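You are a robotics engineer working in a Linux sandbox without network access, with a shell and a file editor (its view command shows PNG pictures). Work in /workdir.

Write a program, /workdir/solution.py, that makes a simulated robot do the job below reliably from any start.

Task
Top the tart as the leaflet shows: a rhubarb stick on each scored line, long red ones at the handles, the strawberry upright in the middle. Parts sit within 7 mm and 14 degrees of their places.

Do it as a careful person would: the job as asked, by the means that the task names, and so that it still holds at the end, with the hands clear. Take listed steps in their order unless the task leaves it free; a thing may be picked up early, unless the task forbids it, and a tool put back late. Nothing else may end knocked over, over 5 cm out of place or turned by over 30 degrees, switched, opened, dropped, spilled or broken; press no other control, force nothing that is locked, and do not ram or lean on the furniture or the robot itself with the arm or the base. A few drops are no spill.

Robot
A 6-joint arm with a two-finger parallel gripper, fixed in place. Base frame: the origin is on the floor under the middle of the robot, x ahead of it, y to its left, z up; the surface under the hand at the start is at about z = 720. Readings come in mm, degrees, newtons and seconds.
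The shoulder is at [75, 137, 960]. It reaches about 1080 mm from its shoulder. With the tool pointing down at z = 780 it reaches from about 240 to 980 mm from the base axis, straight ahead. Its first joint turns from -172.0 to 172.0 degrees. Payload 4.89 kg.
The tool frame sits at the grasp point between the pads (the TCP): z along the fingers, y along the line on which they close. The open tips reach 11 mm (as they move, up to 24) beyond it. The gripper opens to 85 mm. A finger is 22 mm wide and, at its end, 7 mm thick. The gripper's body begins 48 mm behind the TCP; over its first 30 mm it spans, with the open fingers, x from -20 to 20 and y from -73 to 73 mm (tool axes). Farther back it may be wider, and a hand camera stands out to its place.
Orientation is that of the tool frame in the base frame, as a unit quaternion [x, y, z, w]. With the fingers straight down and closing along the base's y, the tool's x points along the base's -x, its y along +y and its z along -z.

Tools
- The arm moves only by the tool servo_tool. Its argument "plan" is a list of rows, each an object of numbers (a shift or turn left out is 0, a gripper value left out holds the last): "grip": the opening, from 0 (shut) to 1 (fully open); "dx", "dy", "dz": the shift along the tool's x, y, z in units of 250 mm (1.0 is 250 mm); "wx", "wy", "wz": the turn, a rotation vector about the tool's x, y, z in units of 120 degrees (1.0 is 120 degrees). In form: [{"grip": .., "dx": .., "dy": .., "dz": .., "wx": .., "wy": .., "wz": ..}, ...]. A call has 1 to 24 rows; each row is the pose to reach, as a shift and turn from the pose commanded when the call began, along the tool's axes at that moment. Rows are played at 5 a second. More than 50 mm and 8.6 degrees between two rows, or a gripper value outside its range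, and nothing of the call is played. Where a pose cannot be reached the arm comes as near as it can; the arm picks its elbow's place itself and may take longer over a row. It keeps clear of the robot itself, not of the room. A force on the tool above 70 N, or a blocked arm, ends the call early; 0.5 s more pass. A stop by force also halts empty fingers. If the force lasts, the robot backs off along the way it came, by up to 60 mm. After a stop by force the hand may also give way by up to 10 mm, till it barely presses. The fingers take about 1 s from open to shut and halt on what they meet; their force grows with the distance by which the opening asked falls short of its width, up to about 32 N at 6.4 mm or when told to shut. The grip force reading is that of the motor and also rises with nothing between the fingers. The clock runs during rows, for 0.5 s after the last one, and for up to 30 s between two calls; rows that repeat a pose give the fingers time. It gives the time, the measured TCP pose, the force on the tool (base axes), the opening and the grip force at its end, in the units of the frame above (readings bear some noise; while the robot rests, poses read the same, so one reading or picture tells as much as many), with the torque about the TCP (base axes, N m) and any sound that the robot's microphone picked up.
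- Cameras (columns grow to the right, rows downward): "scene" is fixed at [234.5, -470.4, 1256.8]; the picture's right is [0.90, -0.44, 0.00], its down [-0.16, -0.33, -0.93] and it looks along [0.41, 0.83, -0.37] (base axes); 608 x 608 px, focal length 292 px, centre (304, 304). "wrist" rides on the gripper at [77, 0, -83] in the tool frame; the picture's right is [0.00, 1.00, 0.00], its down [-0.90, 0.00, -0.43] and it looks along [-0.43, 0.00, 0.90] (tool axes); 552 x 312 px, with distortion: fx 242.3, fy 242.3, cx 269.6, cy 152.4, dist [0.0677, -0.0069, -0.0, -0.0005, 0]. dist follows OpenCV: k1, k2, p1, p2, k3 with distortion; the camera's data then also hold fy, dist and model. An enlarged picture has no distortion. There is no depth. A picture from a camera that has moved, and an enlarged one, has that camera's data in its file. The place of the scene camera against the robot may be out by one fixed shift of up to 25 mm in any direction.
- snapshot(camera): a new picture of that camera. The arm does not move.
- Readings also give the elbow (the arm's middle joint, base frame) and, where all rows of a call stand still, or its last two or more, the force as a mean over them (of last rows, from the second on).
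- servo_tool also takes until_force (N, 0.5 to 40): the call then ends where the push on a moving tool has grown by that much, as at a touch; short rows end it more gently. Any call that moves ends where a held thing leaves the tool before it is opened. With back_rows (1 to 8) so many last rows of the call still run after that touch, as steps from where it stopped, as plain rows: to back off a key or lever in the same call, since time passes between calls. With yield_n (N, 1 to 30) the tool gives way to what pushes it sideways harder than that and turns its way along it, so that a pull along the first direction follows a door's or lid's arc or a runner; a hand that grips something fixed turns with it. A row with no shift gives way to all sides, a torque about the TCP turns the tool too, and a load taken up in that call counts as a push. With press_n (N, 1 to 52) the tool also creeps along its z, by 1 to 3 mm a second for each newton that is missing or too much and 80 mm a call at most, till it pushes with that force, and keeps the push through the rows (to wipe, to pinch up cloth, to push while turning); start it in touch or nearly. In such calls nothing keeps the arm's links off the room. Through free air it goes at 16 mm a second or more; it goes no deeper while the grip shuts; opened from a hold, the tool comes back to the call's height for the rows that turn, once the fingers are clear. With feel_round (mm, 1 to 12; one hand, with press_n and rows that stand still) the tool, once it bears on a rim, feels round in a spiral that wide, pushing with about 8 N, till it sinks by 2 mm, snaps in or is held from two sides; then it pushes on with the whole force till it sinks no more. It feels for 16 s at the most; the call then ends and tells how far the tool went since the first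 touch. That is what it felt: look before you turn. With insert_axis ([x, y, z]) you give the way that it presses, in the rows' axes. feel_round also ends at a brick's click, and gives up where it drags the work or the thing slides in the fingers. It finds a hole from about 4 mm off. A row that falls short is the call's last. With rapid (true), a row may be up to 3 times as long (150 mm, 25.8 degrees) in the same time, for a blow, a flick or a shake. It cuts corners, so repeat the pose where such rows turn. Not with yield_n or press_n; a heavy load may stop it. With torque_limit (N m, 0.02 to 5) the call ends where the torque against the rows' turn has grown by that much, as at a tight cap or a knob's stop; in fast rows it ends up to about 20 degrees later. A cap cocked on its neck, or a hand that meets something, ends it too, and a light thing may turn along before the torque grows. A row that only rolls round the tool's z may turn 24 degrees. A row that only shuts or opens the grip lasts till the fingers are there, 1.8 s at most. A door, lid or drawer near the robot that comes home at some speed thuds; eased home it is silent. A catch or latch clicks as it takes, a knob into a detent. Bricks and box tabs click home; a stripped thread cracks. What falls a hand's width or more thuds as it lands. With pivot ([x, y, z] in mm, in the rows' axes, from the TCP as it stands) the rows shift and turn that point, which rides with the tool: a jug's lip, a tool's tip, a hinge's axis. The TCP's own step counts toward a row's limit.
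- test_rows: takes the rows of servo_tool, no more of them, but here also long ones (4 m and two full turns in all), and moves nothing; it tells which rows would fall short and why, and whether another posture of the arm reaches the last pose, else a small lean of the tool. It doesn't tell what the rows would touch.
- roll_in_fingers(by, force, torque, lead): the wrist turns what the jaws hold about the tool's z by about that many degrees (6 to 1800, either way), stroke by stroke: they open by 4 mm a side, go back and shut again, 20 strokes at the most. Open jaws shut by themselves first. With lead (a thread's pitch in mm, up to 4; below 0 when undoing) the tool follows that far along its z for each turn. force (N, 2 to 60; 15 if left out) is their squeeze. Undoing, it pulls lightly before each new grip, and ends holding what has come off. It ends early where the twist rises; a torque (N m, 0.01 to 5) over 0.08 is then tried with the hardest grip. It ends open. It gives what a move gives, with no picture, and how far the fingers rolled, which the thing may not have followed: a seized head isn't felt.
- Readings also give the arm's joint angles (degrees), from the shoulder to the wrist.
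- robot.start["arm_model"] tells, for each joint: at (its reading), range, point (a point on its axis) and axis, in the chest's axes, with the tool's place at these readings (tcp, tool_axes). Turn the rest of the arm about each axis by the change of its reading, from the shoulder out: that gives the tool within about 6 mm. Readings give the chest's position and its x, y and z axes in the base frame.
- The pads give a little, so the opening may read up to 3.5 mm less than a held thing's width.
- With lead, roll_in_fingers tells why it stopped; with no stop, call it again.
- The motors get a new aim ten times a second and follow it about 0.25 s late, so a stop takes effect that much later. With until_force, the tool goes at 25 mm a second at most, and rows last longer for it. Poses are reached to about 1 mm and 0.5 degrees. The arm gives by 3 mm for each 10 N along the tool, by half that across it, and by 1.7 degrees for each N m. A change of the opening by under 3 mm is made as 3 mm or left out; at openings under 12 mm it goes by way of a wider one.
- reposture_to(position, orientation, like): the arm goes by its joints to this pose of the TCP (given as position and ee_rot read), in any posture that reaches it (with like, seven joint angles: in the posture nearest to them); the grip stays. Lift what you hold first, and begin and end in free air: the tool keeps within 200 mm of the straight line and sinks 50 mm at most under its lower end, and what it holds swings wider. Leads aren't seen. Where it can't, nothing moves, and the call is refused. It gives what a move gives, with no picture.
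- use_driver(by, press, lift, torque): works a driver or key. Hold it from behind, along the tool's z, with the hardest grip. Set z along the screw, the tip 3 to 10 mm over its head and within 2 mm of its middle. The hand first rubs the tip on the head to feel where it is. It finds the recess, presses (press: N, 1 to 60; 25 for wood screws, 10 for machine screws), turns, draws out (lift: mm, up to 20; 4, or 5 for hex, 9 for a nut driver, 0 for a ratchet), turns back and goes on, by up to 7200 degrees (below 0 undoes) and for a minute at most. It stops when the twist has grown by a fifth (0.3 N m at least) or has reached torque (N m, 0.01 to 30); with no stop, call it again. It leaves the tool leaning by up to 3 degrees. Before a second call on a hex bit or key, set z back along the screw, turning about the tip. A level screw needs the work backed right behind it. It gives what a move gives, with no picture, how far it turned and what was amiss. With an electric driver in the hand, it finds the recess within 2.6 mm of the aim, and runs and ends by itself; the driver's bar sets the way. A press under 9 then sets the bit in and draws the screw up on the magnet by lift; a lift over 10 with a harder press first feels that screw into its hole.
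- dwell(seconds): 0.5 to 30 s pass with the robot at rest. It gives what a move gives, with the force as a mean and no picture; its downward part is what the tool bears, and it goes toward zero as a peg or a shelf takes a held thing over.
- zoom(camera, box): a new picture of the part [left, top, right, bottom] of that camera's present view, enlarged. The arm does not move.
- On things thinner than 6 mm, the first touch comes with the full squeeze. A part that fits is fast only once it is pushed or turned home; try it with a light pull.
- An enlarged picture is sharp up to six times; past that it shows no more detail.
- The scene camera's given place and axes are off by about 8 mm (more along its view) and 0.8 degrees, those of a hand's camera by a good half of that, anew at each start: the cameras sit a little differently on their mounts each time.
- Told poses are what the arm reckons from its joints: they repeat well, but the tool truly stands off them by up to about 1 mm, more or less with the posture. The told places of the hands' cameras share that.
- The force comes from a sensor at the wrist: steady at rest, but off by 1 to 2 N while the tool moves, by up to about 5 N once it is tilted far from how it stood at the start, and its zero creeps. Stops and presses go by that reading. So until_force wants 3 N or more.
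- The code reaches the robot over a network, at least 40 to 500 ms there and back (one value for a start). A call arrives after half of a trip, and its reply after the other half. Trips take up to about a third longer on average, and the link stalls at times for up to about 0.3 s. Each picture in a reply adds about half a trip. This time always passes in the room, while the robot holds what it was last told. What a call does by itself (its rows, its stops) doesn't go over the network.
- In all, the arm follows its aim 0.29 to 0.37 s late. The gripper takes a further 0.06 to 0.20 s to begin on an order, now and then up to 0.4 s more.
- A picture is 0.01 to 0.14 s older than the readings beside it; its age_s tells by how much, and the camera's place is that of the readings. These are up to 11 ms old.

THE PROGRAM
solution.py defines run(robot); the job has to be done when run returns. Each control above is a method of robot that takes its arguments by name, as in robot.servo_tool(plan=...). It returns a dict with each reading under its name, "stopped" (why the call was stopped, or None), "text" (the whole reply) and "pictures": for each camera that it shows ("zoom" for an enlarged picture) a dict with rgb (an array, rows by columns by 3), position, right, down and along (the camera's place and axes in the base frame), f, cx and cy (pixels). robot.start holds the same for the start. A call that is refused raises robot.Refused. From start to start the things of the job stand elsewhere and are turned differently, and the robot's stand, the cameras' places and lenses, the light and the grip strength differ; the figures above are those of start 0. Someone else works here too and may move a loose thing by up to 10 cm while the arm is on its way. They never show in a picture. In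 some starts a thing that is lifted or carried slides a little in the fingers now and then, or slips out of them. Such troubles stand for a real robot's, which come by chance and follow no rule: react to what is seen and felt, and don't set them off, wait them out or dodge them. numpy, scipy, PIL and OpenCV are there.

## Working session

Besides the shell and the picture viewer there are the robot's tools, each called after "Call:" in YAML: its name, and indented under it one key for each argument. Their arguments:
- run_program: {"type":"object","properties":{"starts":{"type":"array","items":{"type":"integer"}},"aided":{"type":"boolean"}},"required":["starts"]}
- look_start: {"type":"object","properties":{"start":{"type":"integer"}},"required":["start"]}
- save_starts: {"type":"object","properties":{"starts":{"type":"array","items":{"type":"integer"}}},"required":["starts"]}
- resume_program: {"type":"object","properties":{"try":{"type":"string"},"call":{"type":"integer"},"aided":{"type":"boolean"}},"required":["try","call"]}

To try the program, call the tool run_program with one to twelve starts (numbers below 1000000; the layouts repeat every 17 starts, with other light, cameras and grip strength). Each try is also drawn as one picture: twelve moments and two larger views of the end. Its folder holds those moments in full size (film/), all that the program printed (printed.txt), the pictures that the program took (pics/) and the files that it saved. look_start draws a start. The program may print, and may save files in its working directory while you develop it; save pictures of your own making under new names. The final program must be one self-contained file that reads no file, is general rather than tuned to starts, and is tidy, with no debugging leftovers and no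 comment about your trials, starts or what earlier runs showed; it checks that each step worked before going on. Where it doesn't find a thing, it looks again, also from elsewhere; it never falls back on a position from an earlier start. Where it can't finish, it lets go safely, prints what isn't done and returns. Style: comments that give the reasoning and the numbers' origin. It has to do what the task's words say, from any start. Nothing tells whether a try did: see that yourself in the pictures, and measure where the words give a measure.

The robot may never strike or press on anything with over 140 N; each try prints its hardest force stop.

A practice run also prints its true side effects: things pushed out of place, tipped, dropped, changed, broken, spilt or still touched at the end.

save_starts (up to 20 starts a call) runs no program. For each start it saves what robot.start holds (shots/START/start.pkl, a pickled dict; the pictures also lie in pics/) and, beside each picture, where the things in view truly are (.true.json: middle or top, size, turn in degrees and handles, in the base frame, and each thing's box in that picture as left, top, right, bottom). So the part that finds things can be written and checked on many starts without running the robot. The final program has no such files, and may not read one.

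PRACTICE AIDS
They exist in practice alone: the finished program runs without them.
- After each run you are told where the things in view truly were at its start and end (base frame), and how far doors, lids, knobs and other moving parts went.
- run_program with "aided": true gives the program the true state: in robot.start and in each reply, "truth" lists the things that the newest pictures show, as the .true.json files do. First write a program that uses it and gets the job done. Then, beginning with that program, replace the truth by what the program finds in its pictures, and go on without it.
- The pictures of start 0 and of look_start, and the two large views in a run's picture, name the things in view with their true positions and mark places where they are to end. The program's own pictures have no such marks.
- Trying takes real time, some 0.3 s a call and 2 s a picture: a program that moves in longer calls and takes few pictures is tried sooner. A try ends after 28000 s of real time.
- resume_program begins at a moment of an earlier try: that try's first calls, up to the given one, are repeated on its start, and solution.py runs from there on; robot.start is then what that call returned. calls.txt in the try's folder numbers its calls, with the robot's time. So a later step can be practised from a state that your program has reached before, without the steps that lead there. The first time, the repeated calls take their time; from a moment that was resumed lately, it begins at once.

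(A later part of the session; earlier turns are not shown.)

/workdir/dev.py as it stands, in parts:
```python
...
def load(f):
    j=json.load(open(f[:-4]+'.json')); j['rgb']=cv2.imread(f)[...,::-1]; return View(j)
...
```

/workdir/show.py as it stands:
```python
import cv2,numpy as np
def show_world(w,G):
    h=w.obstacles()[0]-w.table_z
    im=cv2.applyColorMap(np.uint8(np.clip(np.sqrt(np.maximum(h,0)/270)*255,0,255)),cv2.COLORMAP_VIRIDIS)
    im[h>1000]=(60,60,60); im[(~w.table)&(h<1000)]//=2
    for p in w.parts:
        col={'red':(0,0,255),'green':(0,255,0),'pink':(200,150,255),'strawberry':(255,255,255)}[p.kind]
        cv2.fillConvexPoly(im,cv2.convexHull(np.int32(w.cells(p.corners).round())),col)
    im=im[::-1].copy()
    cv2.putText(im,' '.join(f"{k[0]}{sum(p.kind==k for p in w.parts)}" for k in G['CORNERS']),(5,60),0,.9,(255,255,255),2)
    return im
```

```bash
cd /workdir && cat src/70_job.py src/90_dev.py build.sh dev.py
```

```text
# --------------------------------------------------------------------------- the job

class Stuck(Exception):
    """The job can't be carried on."""


class Slot:
    """Where one part belongs."""

    def __init__(self, tart, kind, angle, radius):
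        self.kind, self.angle = kind, angle
        self.pose = resting(kind, turn(UP, angle) @ tart.axes, tart.apply(radius * heading(angle)))
        self.part = None
        self.tries = self.misses = 0

    def __str__(self):
        return "the strawberry" if self.kind == "strawberry" else f"the {self.kind} stick {self.angle} degrees from the handle"

    def error(self, pose):
        """How far a part in this pose is from its place: mm and degrees."""
        off = self.pose.inverse() * pose
        twist = 0 if self.kind == "strawberry" else wrap(bearing(off.axes[:, 0]), 180)
        return np.linalg.norm(off.p), np.hypot(twist, angle_between(off.axes[:, 2], UP))

    def accept(self, part):
        """Counts the part as placed if it lies well within the 7 mm and 14 degrees allowed. At
        first the limit is the 4 mm gap to its neighbours; after two misses it is eased."""
        mm, degrees = self.error(part.pose)
        share = 0.5 if self.misses < 2 else 0.75
        if part.kind == self.kind and mm < 7 * share and degrees < 14 * share:
            self.part, part.placed = part, True
        return part.placed


def leaflet_slots(tart):
    """In the leaflet's order. The radii are the middles of the scored lines; 0 degrees is at a handle."""
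    rings = (("pink", 30, 37.0), ("red", 0, 82.5), ("green", 30, 82.5))
    return [Slot(tart, "strawberry", 0, 0)] + [Slot(tart, kind, first + 60 * k, radius)
                                               for kind, first, radius in rings for k in range(6)]


class Job:
    def __init__(self, robot):
        self.robot = robot
        self.arm = Arm(robot)
        self.eye = Eye(self.arm)
        self.world = None
        self.facing = 0.0               # the bearing across the table
        self.slots = []
        self.searches = 0

    # ---- getting about

    def go(self, pose, opening, part=None, in_hand=None):
        """Travels to `pose`, holding `part` if `in_hand` is given, and feels its way where there
        is little room. Returns whether it got there."""
        load = in_hand.apply(CORNERS[part.kind]) if in_hand else None
        legs = Planner(self.arm, self.world, part).route(pose, max(opening, self.arm.opening), load)
        if legs is None:
            log('  no route to', pose.p)
            return False
        for cramped, group in groupby(legs, key=lambda leg: leg[1]):
            path = [pose for poses, _ in group for pose in poses]
            log('  cramped', len(path)) if cramped else None
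            if not self.arm.play(path, None if in_hand else opening, **({"until_force": 8} if cramped else {})):
                log('  travel stopped', self.arm.pose.p, self.arm.reading['force'])
                return False
        return True

    def go_above(self, point, distance, opening=0.0, turn_by=0):
        """Aims the camera at `point` from as straight above as reach and room allow."""
        planner, routes = Planner(self.arm, self.world), 0
        inward = unit((self.world.tart.p - point) * [1, 1, 0])
        choices = product((0, 50, 100), (15, 5, -5, -15), (1, 0.8), (0, -35, 35))
        for shift, pitch, scale, more in sorted(choices, key=lambda c: c[0] / 4 - c[1] - 60 * c[2] + abs(c[3]) / 2):
            pose = self.eye.aimed_at(point + shift * inward, scale * distance, self.facing + turn_by + more, pitch)
            if routes < 4 and planner.room(pose, opening) == 3:
                routes += 1
                if self.go(pose, opening):
                    return True
        return False

    # ---- the first look round

    def tart_guesses(self):
        """Where the tart may be: from the scene camera, and then from turning the hand's camera round."""
        ahead = np.array([300.0, 0.0, NOMINAL_TABLE + FILLING_DEPTH])
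        home = self.arm.aim.at_height(max(self.arm.aim.p[2], NOMINAL_TABLE + CLUTTER_HEIGHT + 50))
        self.arm.move(home, opening=0)
        yield from tart_candidates(View(self.robot.start["pictures"]["scene"]), ahead[2], ahead, 900)
        for turn_by in (0, 60, -60, 120, -120):
            self.arm.move(self.arm.aim.at_height(home.p[2]), opening=0)
            self.arm.move(Pose(home.p, tool_axes(self.arm.azimuth(home.p) + turn_by, -15)))
            yield from tart_candidates(self.eye.look(), ahead[2], home.p, 700)[:1]

    def find_tart(self):
        """Looks at each guess from above till one proves to be the tart, and maps the table round it."""
        arm, eye = self.arm, self.eye
        open_air = np.vstack([arm.shoulder + ring(300, 0), arm.pose.p + ring(120, 0)])
        for number, guess in enumerate(self.tart_guesses()):
            poses = [eye.aimed_at(guess, 420, arm.azimuth(guess), pitch) for pitch in (12, 4, -4, -12, -20)]
            pose = next((pose for pose in poses if arm.wrist(pose)[1]), None)
            if pose is None:
                continue
            # A doubtful guess may lie on a wall, so the hand feels its way there.
            path = arm.through([arm.aim.at_height(max(arm.aim.p[2], pose.p[2] - 20)), pose])
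            arm.play(path, 0, **({"until_force": 12} if number else {}))
            view = eye.look()
            for centre in tart_candidates(view, guess[2], guess, 300)[:1]:
                if self.survey(view, centre, np.vstack([open_air, arm.wrist(arm.pose)[0][0] + ring(100, 0)])):
                    return
        raise Stuck("the tart was not found")

    def survey_points(self, shift=0):
        """Two rows along the table, before and behind the boards' middles."""
        across, along = heading(self.facing), heading(self.facing + 90)
        return [self.world.tart.p + a * across + (b + shift) * along
                for a, b in ((-150, 0), (-170, 210), (70, 200), (90, 0), (60, -240), (-90, -430), (-170, -220))]

    def survey(self, view, centre, open_air):
        """Maps the table, then measures the camera's mounting and the tart's frame. Returns
        False if what lies at `centre` isn't a scored tart."""
        arm, eye = self.arm, self.eye
        filling = level_grid(centre, 60, 3, centre[2])
        clear = view.sample(view.clear, filling) > 0.99
        eye.cast = [np.median(view.sample(view.colour[i], filling)[clear]) - FILLING_COLOUR[i] for i in (0, 1)]
        views = [view.corrected(None, eye.cast)]
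        self.world = World(views, Pose(centre, np.eye(3)), open_air, with_parts=False)
        self.facing = self.world.facing(arm.azimuth(centre))
        for number, point in enumerate(self.survey_points()):
            if self.go_above(point, 360):
                views.append(eye.look())
            if number in (0, 3, 6):                   # each new map frees the way to the next views
                self.world = World(views, self.world.tart, open_air, with_parts=False)

        # Turned views tell the camera's shift across, leaning ones its shift along its sight.
        planner, close = Planner(arm, self.world), []
        for further in (0, 40):
            for turn_by, distance, pitch in ((-95, 250, 15), (-80, 190, -15), (0, 200, -15),
                                             (60, 190, -15), (80, 250, 15), (0, 260, 15)):
                poses = [eye.aimed_at(centre, distance + further + more, self.facing + turn_by, share * pitch)
                         for more, share in ((0, 1), (30, 1), (30, 0.5), (60, 0))]
                pose = next((pose for pose in poses if planner.room(pose, FULL_OPENING) == 3), None)
                if pose and self.go(pose, FULL_OPENING):
                    close.append(eye.look())
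            found = calibrate(close[-6:], centre) if len(close) > 2 else None
            if found and found[2] < 0.8:
                fix, centre[2], _ = found
                frames = (read_scored_lines(view.corrected(fix, eye.cast), centre) for view in close[::-1])
                tart = next(filter(None, frames), None)
                if tart:
                    eye.fix = fix
                    self.world = World([view.corrected(fix, eye.cast) for view in views], tart, open_air)
                    self.slots = leaflet_slots(tart)
                    log('calibrated', fix[:3], np.degrees(fix[3:]).round(2).tolist(), round(found[2], 2), len(views), len(close), 'tart', tart.p, round(bearing(tart.axes[:, 0]), 1))
                    log('parts', {k: sum(p.kind == k for p in self.world.parts) for k in CORNERS})
                    _keep_world(self.world)
                    return True
        return False

    def look_round(self, point, turn_by=0):
        if self.go_above(point, 300, turn_by=turn_by):
            self.world.observe(self.eye.look())

    def search(self, kind):
        """Looks over the table again, each time from other places, till a part of that kind turns up."""
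        self.searches += 1
        log('search', kind)
        shift, turn_by = ((0, 0), (70, 45), (-70, -45))[self.searches % 3]
        for point in self.survey_points(shift):
            self.look_round(point, turn_by)
            if any(part.kind == kind and not part.placed and not part.failures for part in self.world.parts):
                return

    # ---- taking a part

    def side_view(self, part, yaw, opening):
        """A close picture of the part from about 30 degrees to one side of a camera that
        looks towards `yaw`, or None."""
        planner, choices, routes = Planner(self.arm, self.world, part), [], 0
        for turn_by, pitch, side, height in product((0, -45, 45, -90, 90, 180), (0, -20, 20), (1, -1), (170, 220)):
            sight = side * 0.55 * heading(yaw + turn_by + 90) + np.tan(np.radians(pitch - 11)) * heading(yaw + turn_by)
            camera = part.pose.p + height * (UP + sight)
            rays = np.linspace(part.corners + 3 * UP, camera, 50)
            hidden = (self.world.read(planner.maps[0], rays) > rays[..., 2] + 1).any(0).mean()
            cost = (0.01 * abs(turn_by) + 0.03 * abs(pitch) + 0.01 * height + 8 * hidden
                    + 0.002 * np.linalg.norm(camera - self.world.tart.p))
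            choices.append((cost, self.eye.tool_pose(camera, yaw + turn_by, pitch)))
        for _, pose in sorted(choices, key=lambda choice: choice[0]):
            if (routes < 4 and planner.room(pose, opening) == 3
                    and in_full_view(self.eye.view_from(pose, opening), part.kind, part.pose)):
                routes += 1
                if self.go(pose, opening):
                    return self.eye.close_up(part.surroundings(32))
        return None

    def measure(self, part, views):
        """Fits the part to its close pictures. Returns False if they don't show it in one place."""
        score, pose = self.world.fit(part, views)
        log('  fit', part.kind, len(views), round(score, 2), _desc(pose), _truth(Part(part.kind, pose)))
        if score > 0.45:
            part.pose = pose
        return score > 0.45

    def approach(self, part, slot):
        """Looks at the part from two sides and ends above it. Returns the plan, or None if the
        part isn't as it was thought to be, can't be taken, or proves to lie in `slot` already."""
        def new_plan():
            return Planner(self.arm, self.world, part).plan(slot.pose if slot else None)

        kind, plan = part.kind, new_plan()
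        yaw = self.arm.swing_and_roll(plan.grip.tool)[1] if plan else self.facing
        views = [self.side_view(part, yaw, plan.grip.opening if plan else 30)]
        if not views[0]:
            return None
        self.world.observe(views[0])
        if part not in self.world.parts or part.kind != kind:
            log('  gone or other kind')
            return None
        self.measure(part, views)
        plan = new_plan()
        for _ in range(4):
            if plan and self.go(plan.grip.above, plan.grip.opening):
                views.append(self.eye.close_up(part.surroundings(14)))
            elif len(views) == 1:
                views.append(self.side_view(part, yaw + 90, 30))
            else:
                log('  no plan' if not plan else '  no way there')
                return None
            if not views[-1] or not self.measure(part, views) or slot and slot.accept(part):
                return None
            plan = new_plan()
            if plan:
                off = self.arm.aim.inverse() * plan.grip.above
                if np.linalg.norm(off.p) < 14 and Rotation.from_matrix(off.axes).magnitude() < np.radians(12):
                    return plan
        return None

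    def holds(self, grip):
        return self.arm.reading["grip_force"] > 1 and abs(self.arm.opening - grip.width) < 3.5

    def take(self, part, grip):
        """Closes on the part and lifts it a little. Returns whether it is in the hand."""
        arm, back = self.arm, grip.above.p - grip.tool.p
        if abs(arm.opening - grip.opening) > 2:
            arm.set_opening(grip.opening)
        arm.feel([(grip.tool.shifted(0.7 * back), 5), (grip.tool, 4)], 5)
        if np.linalg.norm(arm.pose.p - grip.tool.p) > 2.5:
            log('  blocked on the way down', arm.pose.p - grip.tool.p, arm.reading['force'])
            arm.move(arm.aim.shifted(back), step=15)
            return False
        if part.kind == "strawberry":
            # It bruises under a firm grip, so the fingers close by steps till they press with
            # 2 N. They only obey a change of at least 3 mm.
            for under in (1.0, 1.8, 2.6):
                arm.set_opening(grip.width - under + 3.3)
                arm.set_opening(grip.width - under)
                log('  berry', arm.opening, arm.reading['grip_force'])
                if arm.reading["grip_force"] > 2:
                    break
        else:
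            arm.set_opening(grip.width - 5)
        log('  gripped', arm.opening, arm.reading['grip_force'], 'width', round(grip.width, 1), arm.reading['force'])
        if self.holds(grip) and arm.move(arm.aim.shifted(0.35 * back), step=10) and self.holds(grip):
            return True
        arm.set_opening(grip.opening)
        arm.move(arm.aim.shifted(back), step=15)
        return False

    # ---- setting it down

    def seen_in_hand(self, part, in_hand):
        """The part's pose in the tool frame, from a picture. The pads fix its place across them and
        two of its turns, but it can slide between them. They hide a stick's sides, not its ends."""
        tool = self.arm.pose
        part.pose = tool * in_hand
        view = self.eye.close_up(part.surroundings(14))
        score, pose = fit_outline([view], part.kind, part.pose, (5, 0.3, 0.6, 0.2, 0.8, 0.2), tool.axes, ends_only=True)
        seen = tool.inverse() * pose
        log('  in hand', round(score, 2), seen.p - in_hand.p, Rotation.from_matrix(seen.axes @ in_hand.axes.T).as_rotvec(degrees=True), _truth(part, tool))
        return Pose(seen.p * [1, 0, 1], in_hand.axes) if score > 0.3 else in_hand

    def lower(self, tool):
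        """Lowers the held part till it touches. Returns how far above `tool` that was."""
        arm = self.arm
        arm.feel([(tool.shifted(25 * UP), 5), (tool.shifted(5 * UP), 3.5), (tool.shifted(-5 * UP), 0.9)], 3)
        if arm.pose.p[2] > tool.p[2] + 2:               # the force reading may have been noise
            arm.feel([(tool.shifted(-5 * UP), 1.0)], 3)
        log('  touch', arm.pose.p - tool.p)
        return arm.pose.p[2] - tool.p[2]

    def release(self, grip):
        self.arm.set_opening(min(grip.opening, grip.width + 8))
        self.arm.move(self.arm.aim.shifted((STAND_OFF + 6) * UP), step=15)

    def set_down(self, part, plan):
        """Carries the part to its goal and lets go of it there. Returns whether that worked."""
        arm, grip, in_hand = self.arm, plan.grip, plan.grip.in_hand
        above = (plan.goal * in_hand.inverse()).shifted(STAND_OFF * UP)
        arrived = any(self.holds(grip) and self.go(above, grip.width, part, in_hand) for _ in range(2))
        for _ in range(2):
            if not arrived or not self.holds(grip):
                break
            in_hand = self.seen_in_hand(part, in_hand)
            tool = plan.goal * in_hand.inverse()
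            # Touching down much too early means that it has met a neighbour or the crust.
            if self.lower(tool) < 8 and self.holds(grip):
                part.pose = plan.goal
                self.release(grip)
                return True
            arm.move(above, step=15)
        if self.holds(grip):
            self.put_aside(part, grip, in_hand)
        return False

    def put_aside(self, part, grip, in_hand):
        """Gets rid of a held part as gently as it can: on a free spot, or else where the hand is."""
        arm = self.arm
        log('  put aside')
        for spot in self.world.free_spots(part):
            tool = resting(part.kind, arm.aim.axes @ in_hand.axes, spot) * in_hand.inverse()
            if self.go(tool.shifted(STAND_OFF * UP), grip.width, part, in_hand):
                break
        arm.feel([(arm.aim.at_height(self.world.table_z + 15), 2.5)], 3)
        self.release(grip)

    # ---- checking

    def check(self, slot, part, view):
        """Marks the part as placed if the picture shows it in the slot, and as loose if not."""
        score, pose = fit_outline([view], part.kind, slot.pose, FLAT)
        log('  check', slot.kind, slot.angle, round(score, 2), 'off', np.array(slot.error(pose)), _truth(Part(part.kind, pose)))
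        slot.part, part.placed = None, False
        if score > 0.5:
            part.pose = pose
            slot.accept(part)
        slot.misses += not part.placed
        return part.placed

    def inspect(self):
        """Checks every placed part from above and looks for strays. Returns whether all still lie well."""
        unchecked, well = [slot for slot in self.slots if slot.part], True
        log('inspect')
        for turn_by in (0, 90, -90):
            if not self.go_above(self.world.tart.p, 270, FULL_OPENING, turn_by):
                continue
            whole = self.eye.look()
            visible = [slot for slot in unchecked if in_full_view(whole, slot.kind, slot.pose)]
            while visible:
                view = self.eye.close_up(visible[-1].part.surroundings(45))
                for slot in {visible[-1], *(slot for slot in visible if in_full_view(view, slot.kind, slot.pose))}:
                    well &= self.check(slot, slot.part, view)
                    visible.remove(slot)
                    unchecked.remove(slot)
            self.world.observe(whole)
            if not unchecked:
                break
        return well

    # ---- the work

    def choose(self, slot):
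        """The part to move next for this slot: one that has strayed onto the tart, else the best of
        the right kind, or a neighbour that hems that one in. None if it is time to search."""
        loose = [part for part in self.world.parts if not part.placed]
        strays = [part for part in loose if part.failures < 3 and self.world.read(self.world.radius, part.pose.p) < CRUST_RADII[1]]
        wanted = [part for part in loose if part.kind == slot.kind]
        part = min(strays or wanted, default=None,
                   key=lambda part: 200 * part.failures - 300 * part.quality + np.linalg.norm(part.pose.p - slot.pose.p))
        if part and part.failures and not Planner(self.arm, self.world, part).plan(slot.pose if part in wanted else None):
            near = [other for other in loose if other is not part and other.failures < 2
                    and np.linalg.norm(other.pose.p - part.pose.p) < 70]
            part = min(near, key=lambda other: np.linalg.norm(other.pose.p - part.pose.p), default=part)
        return None if part and part.failures > 1 and slot.tries % 3 == 0 else part

    def work_on(self, slot):
        """One move towards filling the slot."""
        part = self.choose(slot)
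        if part is None:
            self.search(slot.kind)
            return
        log('slot', slot.kind, slot.angle, 'try', slot.tries, 'part', part.kind, part.pose.p, round(float(part.quality), 2))
        plan = self.approach(part, slot if part.kind == slot.kind else None)
        if part.placed:
            log('  in place already')
            return
        log('  plan', 'final' if plan.final else 'stage', round(plan.cost, 1), 'w', round(plan.grip.width), round(plan.grip.opening), 'lean', round(angle_between(plan.grip.tool.axes[:, 2], -UP)), 'in hand', plan.grip.in_hand.p, 'goal', _desc(plan.goal)) if plan else None
        if not plan or not self.take(part, plan.grip):
            part.failures += 1
            mishap = part.pose.p
        elif not self.set_down(part, plan):
            log('  lost at', self.arm.pose.p, self.arm.opening)
            self.world.parts.remove(part)
            mishap = self.arm.pose.at_height(self.world.table_z).p
        elif plan.final and not self.check(slot, part, self.eye.close_up(part.surroundings(14))):
            mishap = slot.pose.p
        else:
            return
        # Something has moved or fallen. On the tart it may have pushed other parts.
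        if self.world.read(self.world.radius, mishap) < CRUST_RADII[1] + 20:
            self.inspect()
        else:
            self.look_round(mishap)

    def run(self):
        self.find_tart()
        for _ in range(3):
            while slot := next((slot for slot in self.slots if not slot.part and slot.tries < 10), None):
                slot.tries += 1
                self.work_on(slot)
            self.inspect()
            loose = {part.kind for part in self.world.parts if not part.placed}
            again = [slot for slot in self.slots if not slot.part and (slot.kind in loose or slot.tries < 10)]
            if not again:
                return
            for slot in again:
                slot.tries = 4


def run(robot):
    job = Job(robot)
    try:
        job.run()
    except (Stuck, robot.Refused) as trouble:
        print("Stopped:", trouble)
    missing = [str(slot) for slot in job.slots if not slot.part] if job.slots else ["everything"]
    print("Not done: " + "; ".join(missing) if missing else "The tart is topped.")


# ---- development only
import pickle, time, traceback
np.set_printoptions(precision=1, suppress=True, linewidth=200)
_LOG = open('log.txt', 'w'); _VIEWS = []; _STATE = {'clock': 0, 'calls': 0, 'truth': None}
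def log(*a): print(f"[{_STATE['clock']:.0f}s c{_STATE['calls']} v{len(_VIEWS)}]", *a, file=_LOG, flush=True)
class _Spy:
    def __init__(s, r): s.r = r; s.start = r.start; s.Refused = r.Refused
    def __getattr__(s, n):
        f = getattr(s.r, n)
        def g(**k):
            out = f(**k); _STATE['calls'] += 1; _STATE['clock'] = out.get('clock', _STATE['clock'])
            if out.get('pictures'): _STATE['truth'] = out.get('truth')
            if out.get('stopped') and 'as much as was asked' not in out['stopped']: log('  stopped:', out['stopped'][:110], out['position'])
            for w in ('thud', 'crack', 'short'):
                if w in out['text'] and n == 'servo_tool': log('  text:', out['text'][-200:].replace('\n', ' | ')); break
            return out
        return g
def _desc(p): return f"{p.p.round(1)} y{bearing(p.axes[:,0]):.0f} p{np.degrees(np.arcsin(np.clip(p.axes[2,0],-1,1))):.0f} r{np.degrees(np.arctan2(p.axes[2,1],p.axes[2,2])):.0f}"
def _truth(part, tool=None):
    T = _STATE['truth']; T = T['things'] if isinstance(T, dict) else T
    T = [t for t in T or [] if part.kind in t['name']]
    if not T: return ''
    t = min(T, key=lambda t: np.linalg.norm(part.pose.p - t['centre'])); e = t['centre'] - part.pose.p
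    if np.linalg.norm(e) > 25: return '| TRUE ?'
    if tool is not None: e = e @ tool.axes
    return f"| TRUE d{e} dyaw {wrap(t['yaw'] - bearing(part.pose.axes[:, 0]), 180):.0f} tilt {t.get('tilt')}"
def _distinct(T):
    out = []
    for t in T:
        if all(angle_between(t[2].axes[:, 2], o[2].axes[:, 2]) > 12 for o in out): out.append(t)
    return out
_view0 = Eye._view
def _view1(self, picture):
    v = _view0(self, picture); v.index = len(_VIEWS)
    _VIEWS.append(dict(meta={k: x for k, x in picture.items() if k != 'rgb'}, fingers=v.fingers, fix=v.fix, cast=v.cast, truth=_STATE['truth'],
                       pose=(self.arm.pose.p, self.arm.pose.axes), opening=self.arm.opening, calls=_STATE['calls']))
    return v
Eye._view = _view1
_run0 = run
def run(robot):
    t = time.process_time()
    try: _run0(_Spy(robot))
    except Exception: log(traceback.format_exc()); print(traceback.format_exc()[-900:])
    finally:
        pickle.dump(_VIEWS, open('views.pkl', 'wb')); print('clock', _STATE['clock'], 'calls', _STATE['calls'], 'views', len(_VIEWS), 'cpu', round(time.process_time() - t))
def _keep_world(w):
    import gzip
    d = {k: v for k, v in w.__dict__.items() if k not in ('grid', 'parts', 'tart')}
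    d['tart'] = (w.tart.p, w.tart.axes); d['parts'] = [(p.kind, p.pose.p, p.pose.axes, p.quality) for p in w.parts]
    pickle.dump(d, gzip.open('world.pkl.gz', 'wb', 1))
#!/bin/bash
# dev build: all modules plus the logging wrapper
cd /workdir; python3 - "$@" <<'P'
import glob,sys
fs=sorted(glob.glob('src/[0-8]*.py'))+sys.argv[1:]
open('solution.py','w').write('\n\n'.join(open(f).read().strip('\n')+'\n' for f in fs))
P
python3 -m py_compile solution.py && wc -l solution.py
import glob,json,pickle,time,sys,os
for f in sorted(glob.glob('/workdir/src/[0-8]*.py')): exec(compile(open(f).read(),f,'exec'))
def load(f):
    j=json.load(open(f[:-4]+'.json')); j['rgb']=cv2.imread(f)[...,::-1]; return View(j)
np.set_printoptions(precision=2,suppress=True,linewidth=160)
from show import show_world
def load_run(d):
    M=pickle.load(open(d+'/views.pkl','rb')); fs=[f for f in sorted(glob.glob(d+'/pics/*.png')) if not os.path.basename(f).startswith('000')]
    fs.sort(key=lambda f:int(os.path.basename(f).split('_')[0]))
    assert len(fs)==len(M),(len(fs),len(M))
    V=[]
    for m,f in zip(M,fs):
        v=View(dict(m['meta'],rgb=cv2.imread(f)[...,::-1]),m['fingers'],m['fix'],m['cast']); v.truth=m['truth']; v.tool=Pose(*m['pose']); v.opening=m['opening']; v.file=f; V.append(v)
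    return V
def draw(v,kind,pose,col=(0,255,255),im=None):
    im=v.rgb.copy() if im is None else im
    cv2.polylines(im,[np.round(silhouette(v,kind,pose)[1]*16).astype('i4')],True,col,1,cv2.LINE_AA,4); return im
def tile(I,cols,out='tmp/a.png',rgb=True):
    h=max(i.shape[0] for i in I);w=max(i.shape[1] for i in I); M=np.zeros(((len(I)+cols-1)//cols*h,cols*w,3),np.uint8)
    for k,i in enumerate(I): M[k//cols*h:k//cols*h+i.shape[0],k%cols*w:k%cols*w+i.shape[1]]=i
    cv2.imwrite(out,M[...,::-1] if rgb else M)
def desc(p): return f"{p.p.round(1)} yaw {bearing(p.axes[:,0]):.1f} pitch {np.degrees(np.arcsin(p.axes[2,0])):.1f} roll {np.degrees(np.arctan2(p.axes[2,1],p.axes[2,2])):.0f}"
def kind_of(n): return next((k for k in CORNERS if k in n),None)
def things(t): return t['things'] if isinstance(t,dict) else (t or [])
def log(*a): print(*a)
_desc=lambda p: f"{p.p.round(1)} y{bearing(p.axes[:,0]):.0f} p{np.degrees(np.arcsin(np.clip(p.axes[2,0],-1,1))):.0f} r{np.degrees(np.arctan2(p.axes[2,1],p.axes[2,2])):.0f}"
def _distinct(T):
    out = []
    for t in T:
        if all(angle_between(t[2].axes[:, 2], o[2].axes[:, 2]) > 12 for o in out): out.append(t)
    return out
def load_world(d):
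    import gzip
    D=pickle.load(gzip.open(d+'/world.pkl.gz')); w=World.__new__(World); w.__dict__.update(D)
    w.tart=Pose(*D['tart']); w.parts=[Part(k,Pose(p,a),q) for k,p,a,q in D['parts']]; w.grid=level_grid(w.tart.p,MAP_HALF,CELL,w.table_z); return w
```

```bash
cd /workdir && cat t5.py t_world.py mkdata.py show.py; ls runs; ls runs/011_start4 | head -30
```

```text
from dev import *
from multiprocessing import Pool
S=pickle.load(open('tmp/S.pkl','rb')); W={}
def one(s):
    t=s['t']; k=s['kind']; V=[View(*v) for v in s['views']]; tilt=t.get('tilt',0)
    if s['run'] not in W: W[s['run']]=load_world(s['run'])
    w=W[s['run']]; w.parts=[]
    part=Part(k,Pose(np.array(t['centre'])+[1,-1,0],turn(UP,t['yaw']+3+180*(s['idx'][0]%2))))
    t0=time.time(); a,p1,c1=w.fit(part,V[:1]); part.pose=p1
    sc,p,c=w.fit(part,V); per=[fit_outline([v],k,p,(.01,)*6)[0] for v in V]; cov=[cover(v,k,p) for v in V]
    return s['run'][5:],s['idx'],k,tilt,round(angle_between(p1.axes[:,2],UP)),round(angle_between(p.axes[:,2],UP)),round(sc,2),round(c,1),(p.p-t['centre']).round(1),round(wrap(bearing(p.axes[:,0])-t['yaw'],180)),np.round(per,2),np.round(cov,2),round(time.time()-t0,1)
if __name__=='__main__':
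  cv2.setNumThreads(1)
  with Pool(4) as P: R=P.map(one,S)
  for r in R:
    if abs(r[3]-r[5])>4 or r[6]<.6 or r[7]<5 or np.abs(r[8]).max()>2 or abs(r[3]-r[4])>30: print(*r)
  print(np.percentile([r[6] for r in R],[1,10,50]),np.mean([r[-1] for r in R]))
exec(open('dev.py').read())
O=[]
for d in sys.argv[1:]:
    V=load_run(d); S=[v for v in V if v.opening<5]; C=[v for v in V if v.opening>80][:6]
    c=tart_candidates(S[0],742,S[0].position,400)[0]; cast=V[-1].cast
    fix,z,rms=calibrate(C,c); c[2]=z
    tart=read_scored_lines(C[0].corrected(fix,cast),c)
    t=time.time(); w=World([v.corrected(fix,cast) for v in S],tart,np.array([60,0,0])+ring(300,0)); print(d,tart.p,bearing(tart.axes[:,0]),w.facing(bearing(c)),time.time()-t)
    T={tuple(t['centre']):t for v in V for t in things(v.truth) if kind_of(t['name'])}
    E=[]
    for t in T.values():
        p=min(w.parts,key=lambda p:np.linalg.norm(p.pose.p-t['centre'])); e=np.linalg.norm(p.pose.p-t['centre']); E.append(e); p.hit=1
        if e>5 or p.kind!=kind_of(t['name']): print('  ',t['name'],t['centre'],t.get('tilt'),'->',p.kind,round(e,1),round(p.quality,2))
    print('  truths',len(T),'median err',np.median(E).round(1),'minq',min(p.quality for p in w.parts),'extra',[(p.kind,p.pose.p.round().tolist(),round(p.quality,2)) for p in w.parts if not hasattr(p,'hit')])
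    O.append(cv2.resize(show_world(w,globals()),None,fx=.8,fy=.8,interpolation=cv2.INTER_AREA))
tile(O,3,rgb=False)
# gathers (kind, views, fitted pose, true tilt) of every fit in the given runs
from dev import *
import re
def events(d):
    V=load_run(d); out=[]; cur=[]
    for l in open(d+'/log.txt'):
        m=re.match(r'\[\d+s c\d+ v(\d+)\]\s+fit (\w+) (\d) ([\d.]+) \[\s*([-\d.]+)\s+([-\d.]+)\s+([-\d.]+)\s*\] y([-\d]+) p([-\d]+) r([-\d]+)(.*)',l)
        if not m: continue
        n=int(m[1]); k=int(m[3]); cur=(cur if k>1 else [])+[n-1]
        p=np.array([float(m[i]) for i in (5,6,7)]); axes=turn(UP,float(m[8]))@turn(Y_AXIS,-float(m[9]))@turn(X_AXIS,float(m[10]))
        t=re.search(r'TRUE d\[(.*)\] dyaw (\S+) tilt (\d+)',m[11])
        out.append(dict(run=d,idx=list(cur),views=[V[i] for i in cur],kind=m[2],score=float(m[4]),pose=Pose(p,axes),tilt=int(t[3]) if t else None,centre=p+np.array(t[1].split(),float) if t else None))
    return V,out
import cv2,numpy as np
def show_world(w,G):
    h=w.obstacles()[0]-w.table_z
    im=cv2.applyColorMap(np.uint8(np.clip(np.sqrt(np.maximum(h,0)/270)*255,0,255)),cv2.COLORMAP_VIRIDIS)
    im[h>1000]=(60,60,60); im[(~w.table)&(h<1000)]//=2
    for p in w.parts:
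        col={'red':(0,0,255),'green':(0,255,0),'pink':(200,150,255),'strawberry':(255,255,255)}[p.kind]
        cv2.fillConvexPoly(im,cv2.convexHull(np.int32(w.cells(p.corners).round())),col)
    im=im[::-1].copy()
    cv2.putText(im,' '.join(f"{k[0]}{sum(p.kind==k for p in w.parts)}" for k in G['CORNERS']),(5,60),0,.9,(255,255,255),2)
    return im
002_start1
003_start5
004_start5
005_start0
007_start11
007_start13
007_start15
007_start3
008_start15
009_start13
009_start15
009_start5
010_start4
011_start0
011_start11
011_start13
011_start15
011_start3
011_start4
012_start13
013_start13
014_start13
015_start13
016_start0
017_start13
018_start0
019_start3
calls.txt
film
film.png
log.txt
pics
printed.txt
solution.py
views.pkl
world.pkl.gz
```

```bash
cd /workdir && sed -i "s#W\[s\['run'\]\]=load_world(s\['run'\])#W[s['run']]=load_world(s['run'].replace('010_','011_'))#; s/Pool(4)/Pool(2)/" t5.py && python3 -c "
import pickle,collections,os
S=pickle.load(open('tmp/S.pkl','rb')); print(collections.Counter(s['run'] for s in S)); 
for r in set(s['run'] for s in S): print(r, os.path.exists(r+'/world.pkl.gz'))
"; time timeout 560 python3 t5.py 2>&1 | tail -70
```

```text
Counter({'runs/011_start15': 35, 'runs/011_start13': 34, 'runs/011_start3': 23, 'runs/010_start4': 22, 'runs/011_start11': 20, 'runs/011_start4': 19, 'runs/011_start0': 14})
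runs/010_start4 False
runs/011_start13 True
runs/011_start15 True
runs/011_start3 True
runs/011_start4 True
runs/011_start0 True
runs/011_start11 True
010_start4 [36, 37] pink 0 177 177 0.0 4.7 [ 0.7 -0.9  0.2] 3 [0. 0.] [0. 0.] 0.4
011_start3 [98, 99] green 28 57 27 0.89 10.1 [ 0.  -0.1  2.7] 0 [0.82 0.96] [0.97 0.99] 0.8
011_start3 [101, 102] green 10 177 10 0.87 10.1 [-0.1 -0.9  2.9] 0 [0.84 0.89] [0.92 0.9 ] 0.8
011_start13 [24, 25] pink 177 177 177 0.77 3.7 [-0.  -0.2  0.5] 0 [0.8  0.74] [0.96 0.91] 0.5
011_start13 [27, 28] pink 177 177 177 0.73 2.3 [ 0.6 -0.1  0.5] 0 [0.74 0.71] [0.89 0.98] 0.6
011_start13 [36, 37] pink 100 177 102 0.87 11.2 [ 0.6 -0.1  1.5] 0 [0.82 0.91] [0.97 0.99] 0.5
011_start13 [93, 94] red 10 0 11 0.86 30.9 [ 1.6 -0.7  2.3] 0 [0.85 0.88] [0.91 0.95] 0.8
011_start13 [119, 120] green 19 18 63 0.75 1.4 [ 3.   0.4 -1.2] -1 [0.74 0.77] [0.93 0.99] 0.8
011_start13 [130, 131] green 164 165 162 0.86 2.7 [ 2.4 -0.   2.6] 0 [0.85 0.87] [0.96 0.97] 0.6
011_start13 [174, 175] green 102 15 102 0.71 5.0 [ 0.3 -0.6  1.6] 0 [0.87 0.55] [0.98 0.79] 0.6
011_start15 [36, 37] pink 0 0 0 0.59 16.4 [ 1.  -0.4 -0.2] -1 [0.49 0.7 ] [0.87 0.85] 0.5
011_start15 [82, 83] green 0 0 0 0.84 3.2 [ 0.9  0.3 -0.2] 0 [0.93 0.76] [0.97 0.85] 0.5
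011_start15 [134, 135] green 102 0 102 0.94 9.8 [ 0.5  0.4 -0.1] 0 [0.95 0.93] [0.97 0.99] 0.5
011_start0 [223, 224] red 0 0 0 0.58 24.4 [-0.4 -0.2  0.1] 0 [0.51 0.65] [0.86 0.87] 0.6
[0.59 0.7  0.83] 0.5820359281437125
real	0m51.726s
user	1m38.747s
sys	0m0.919s
```

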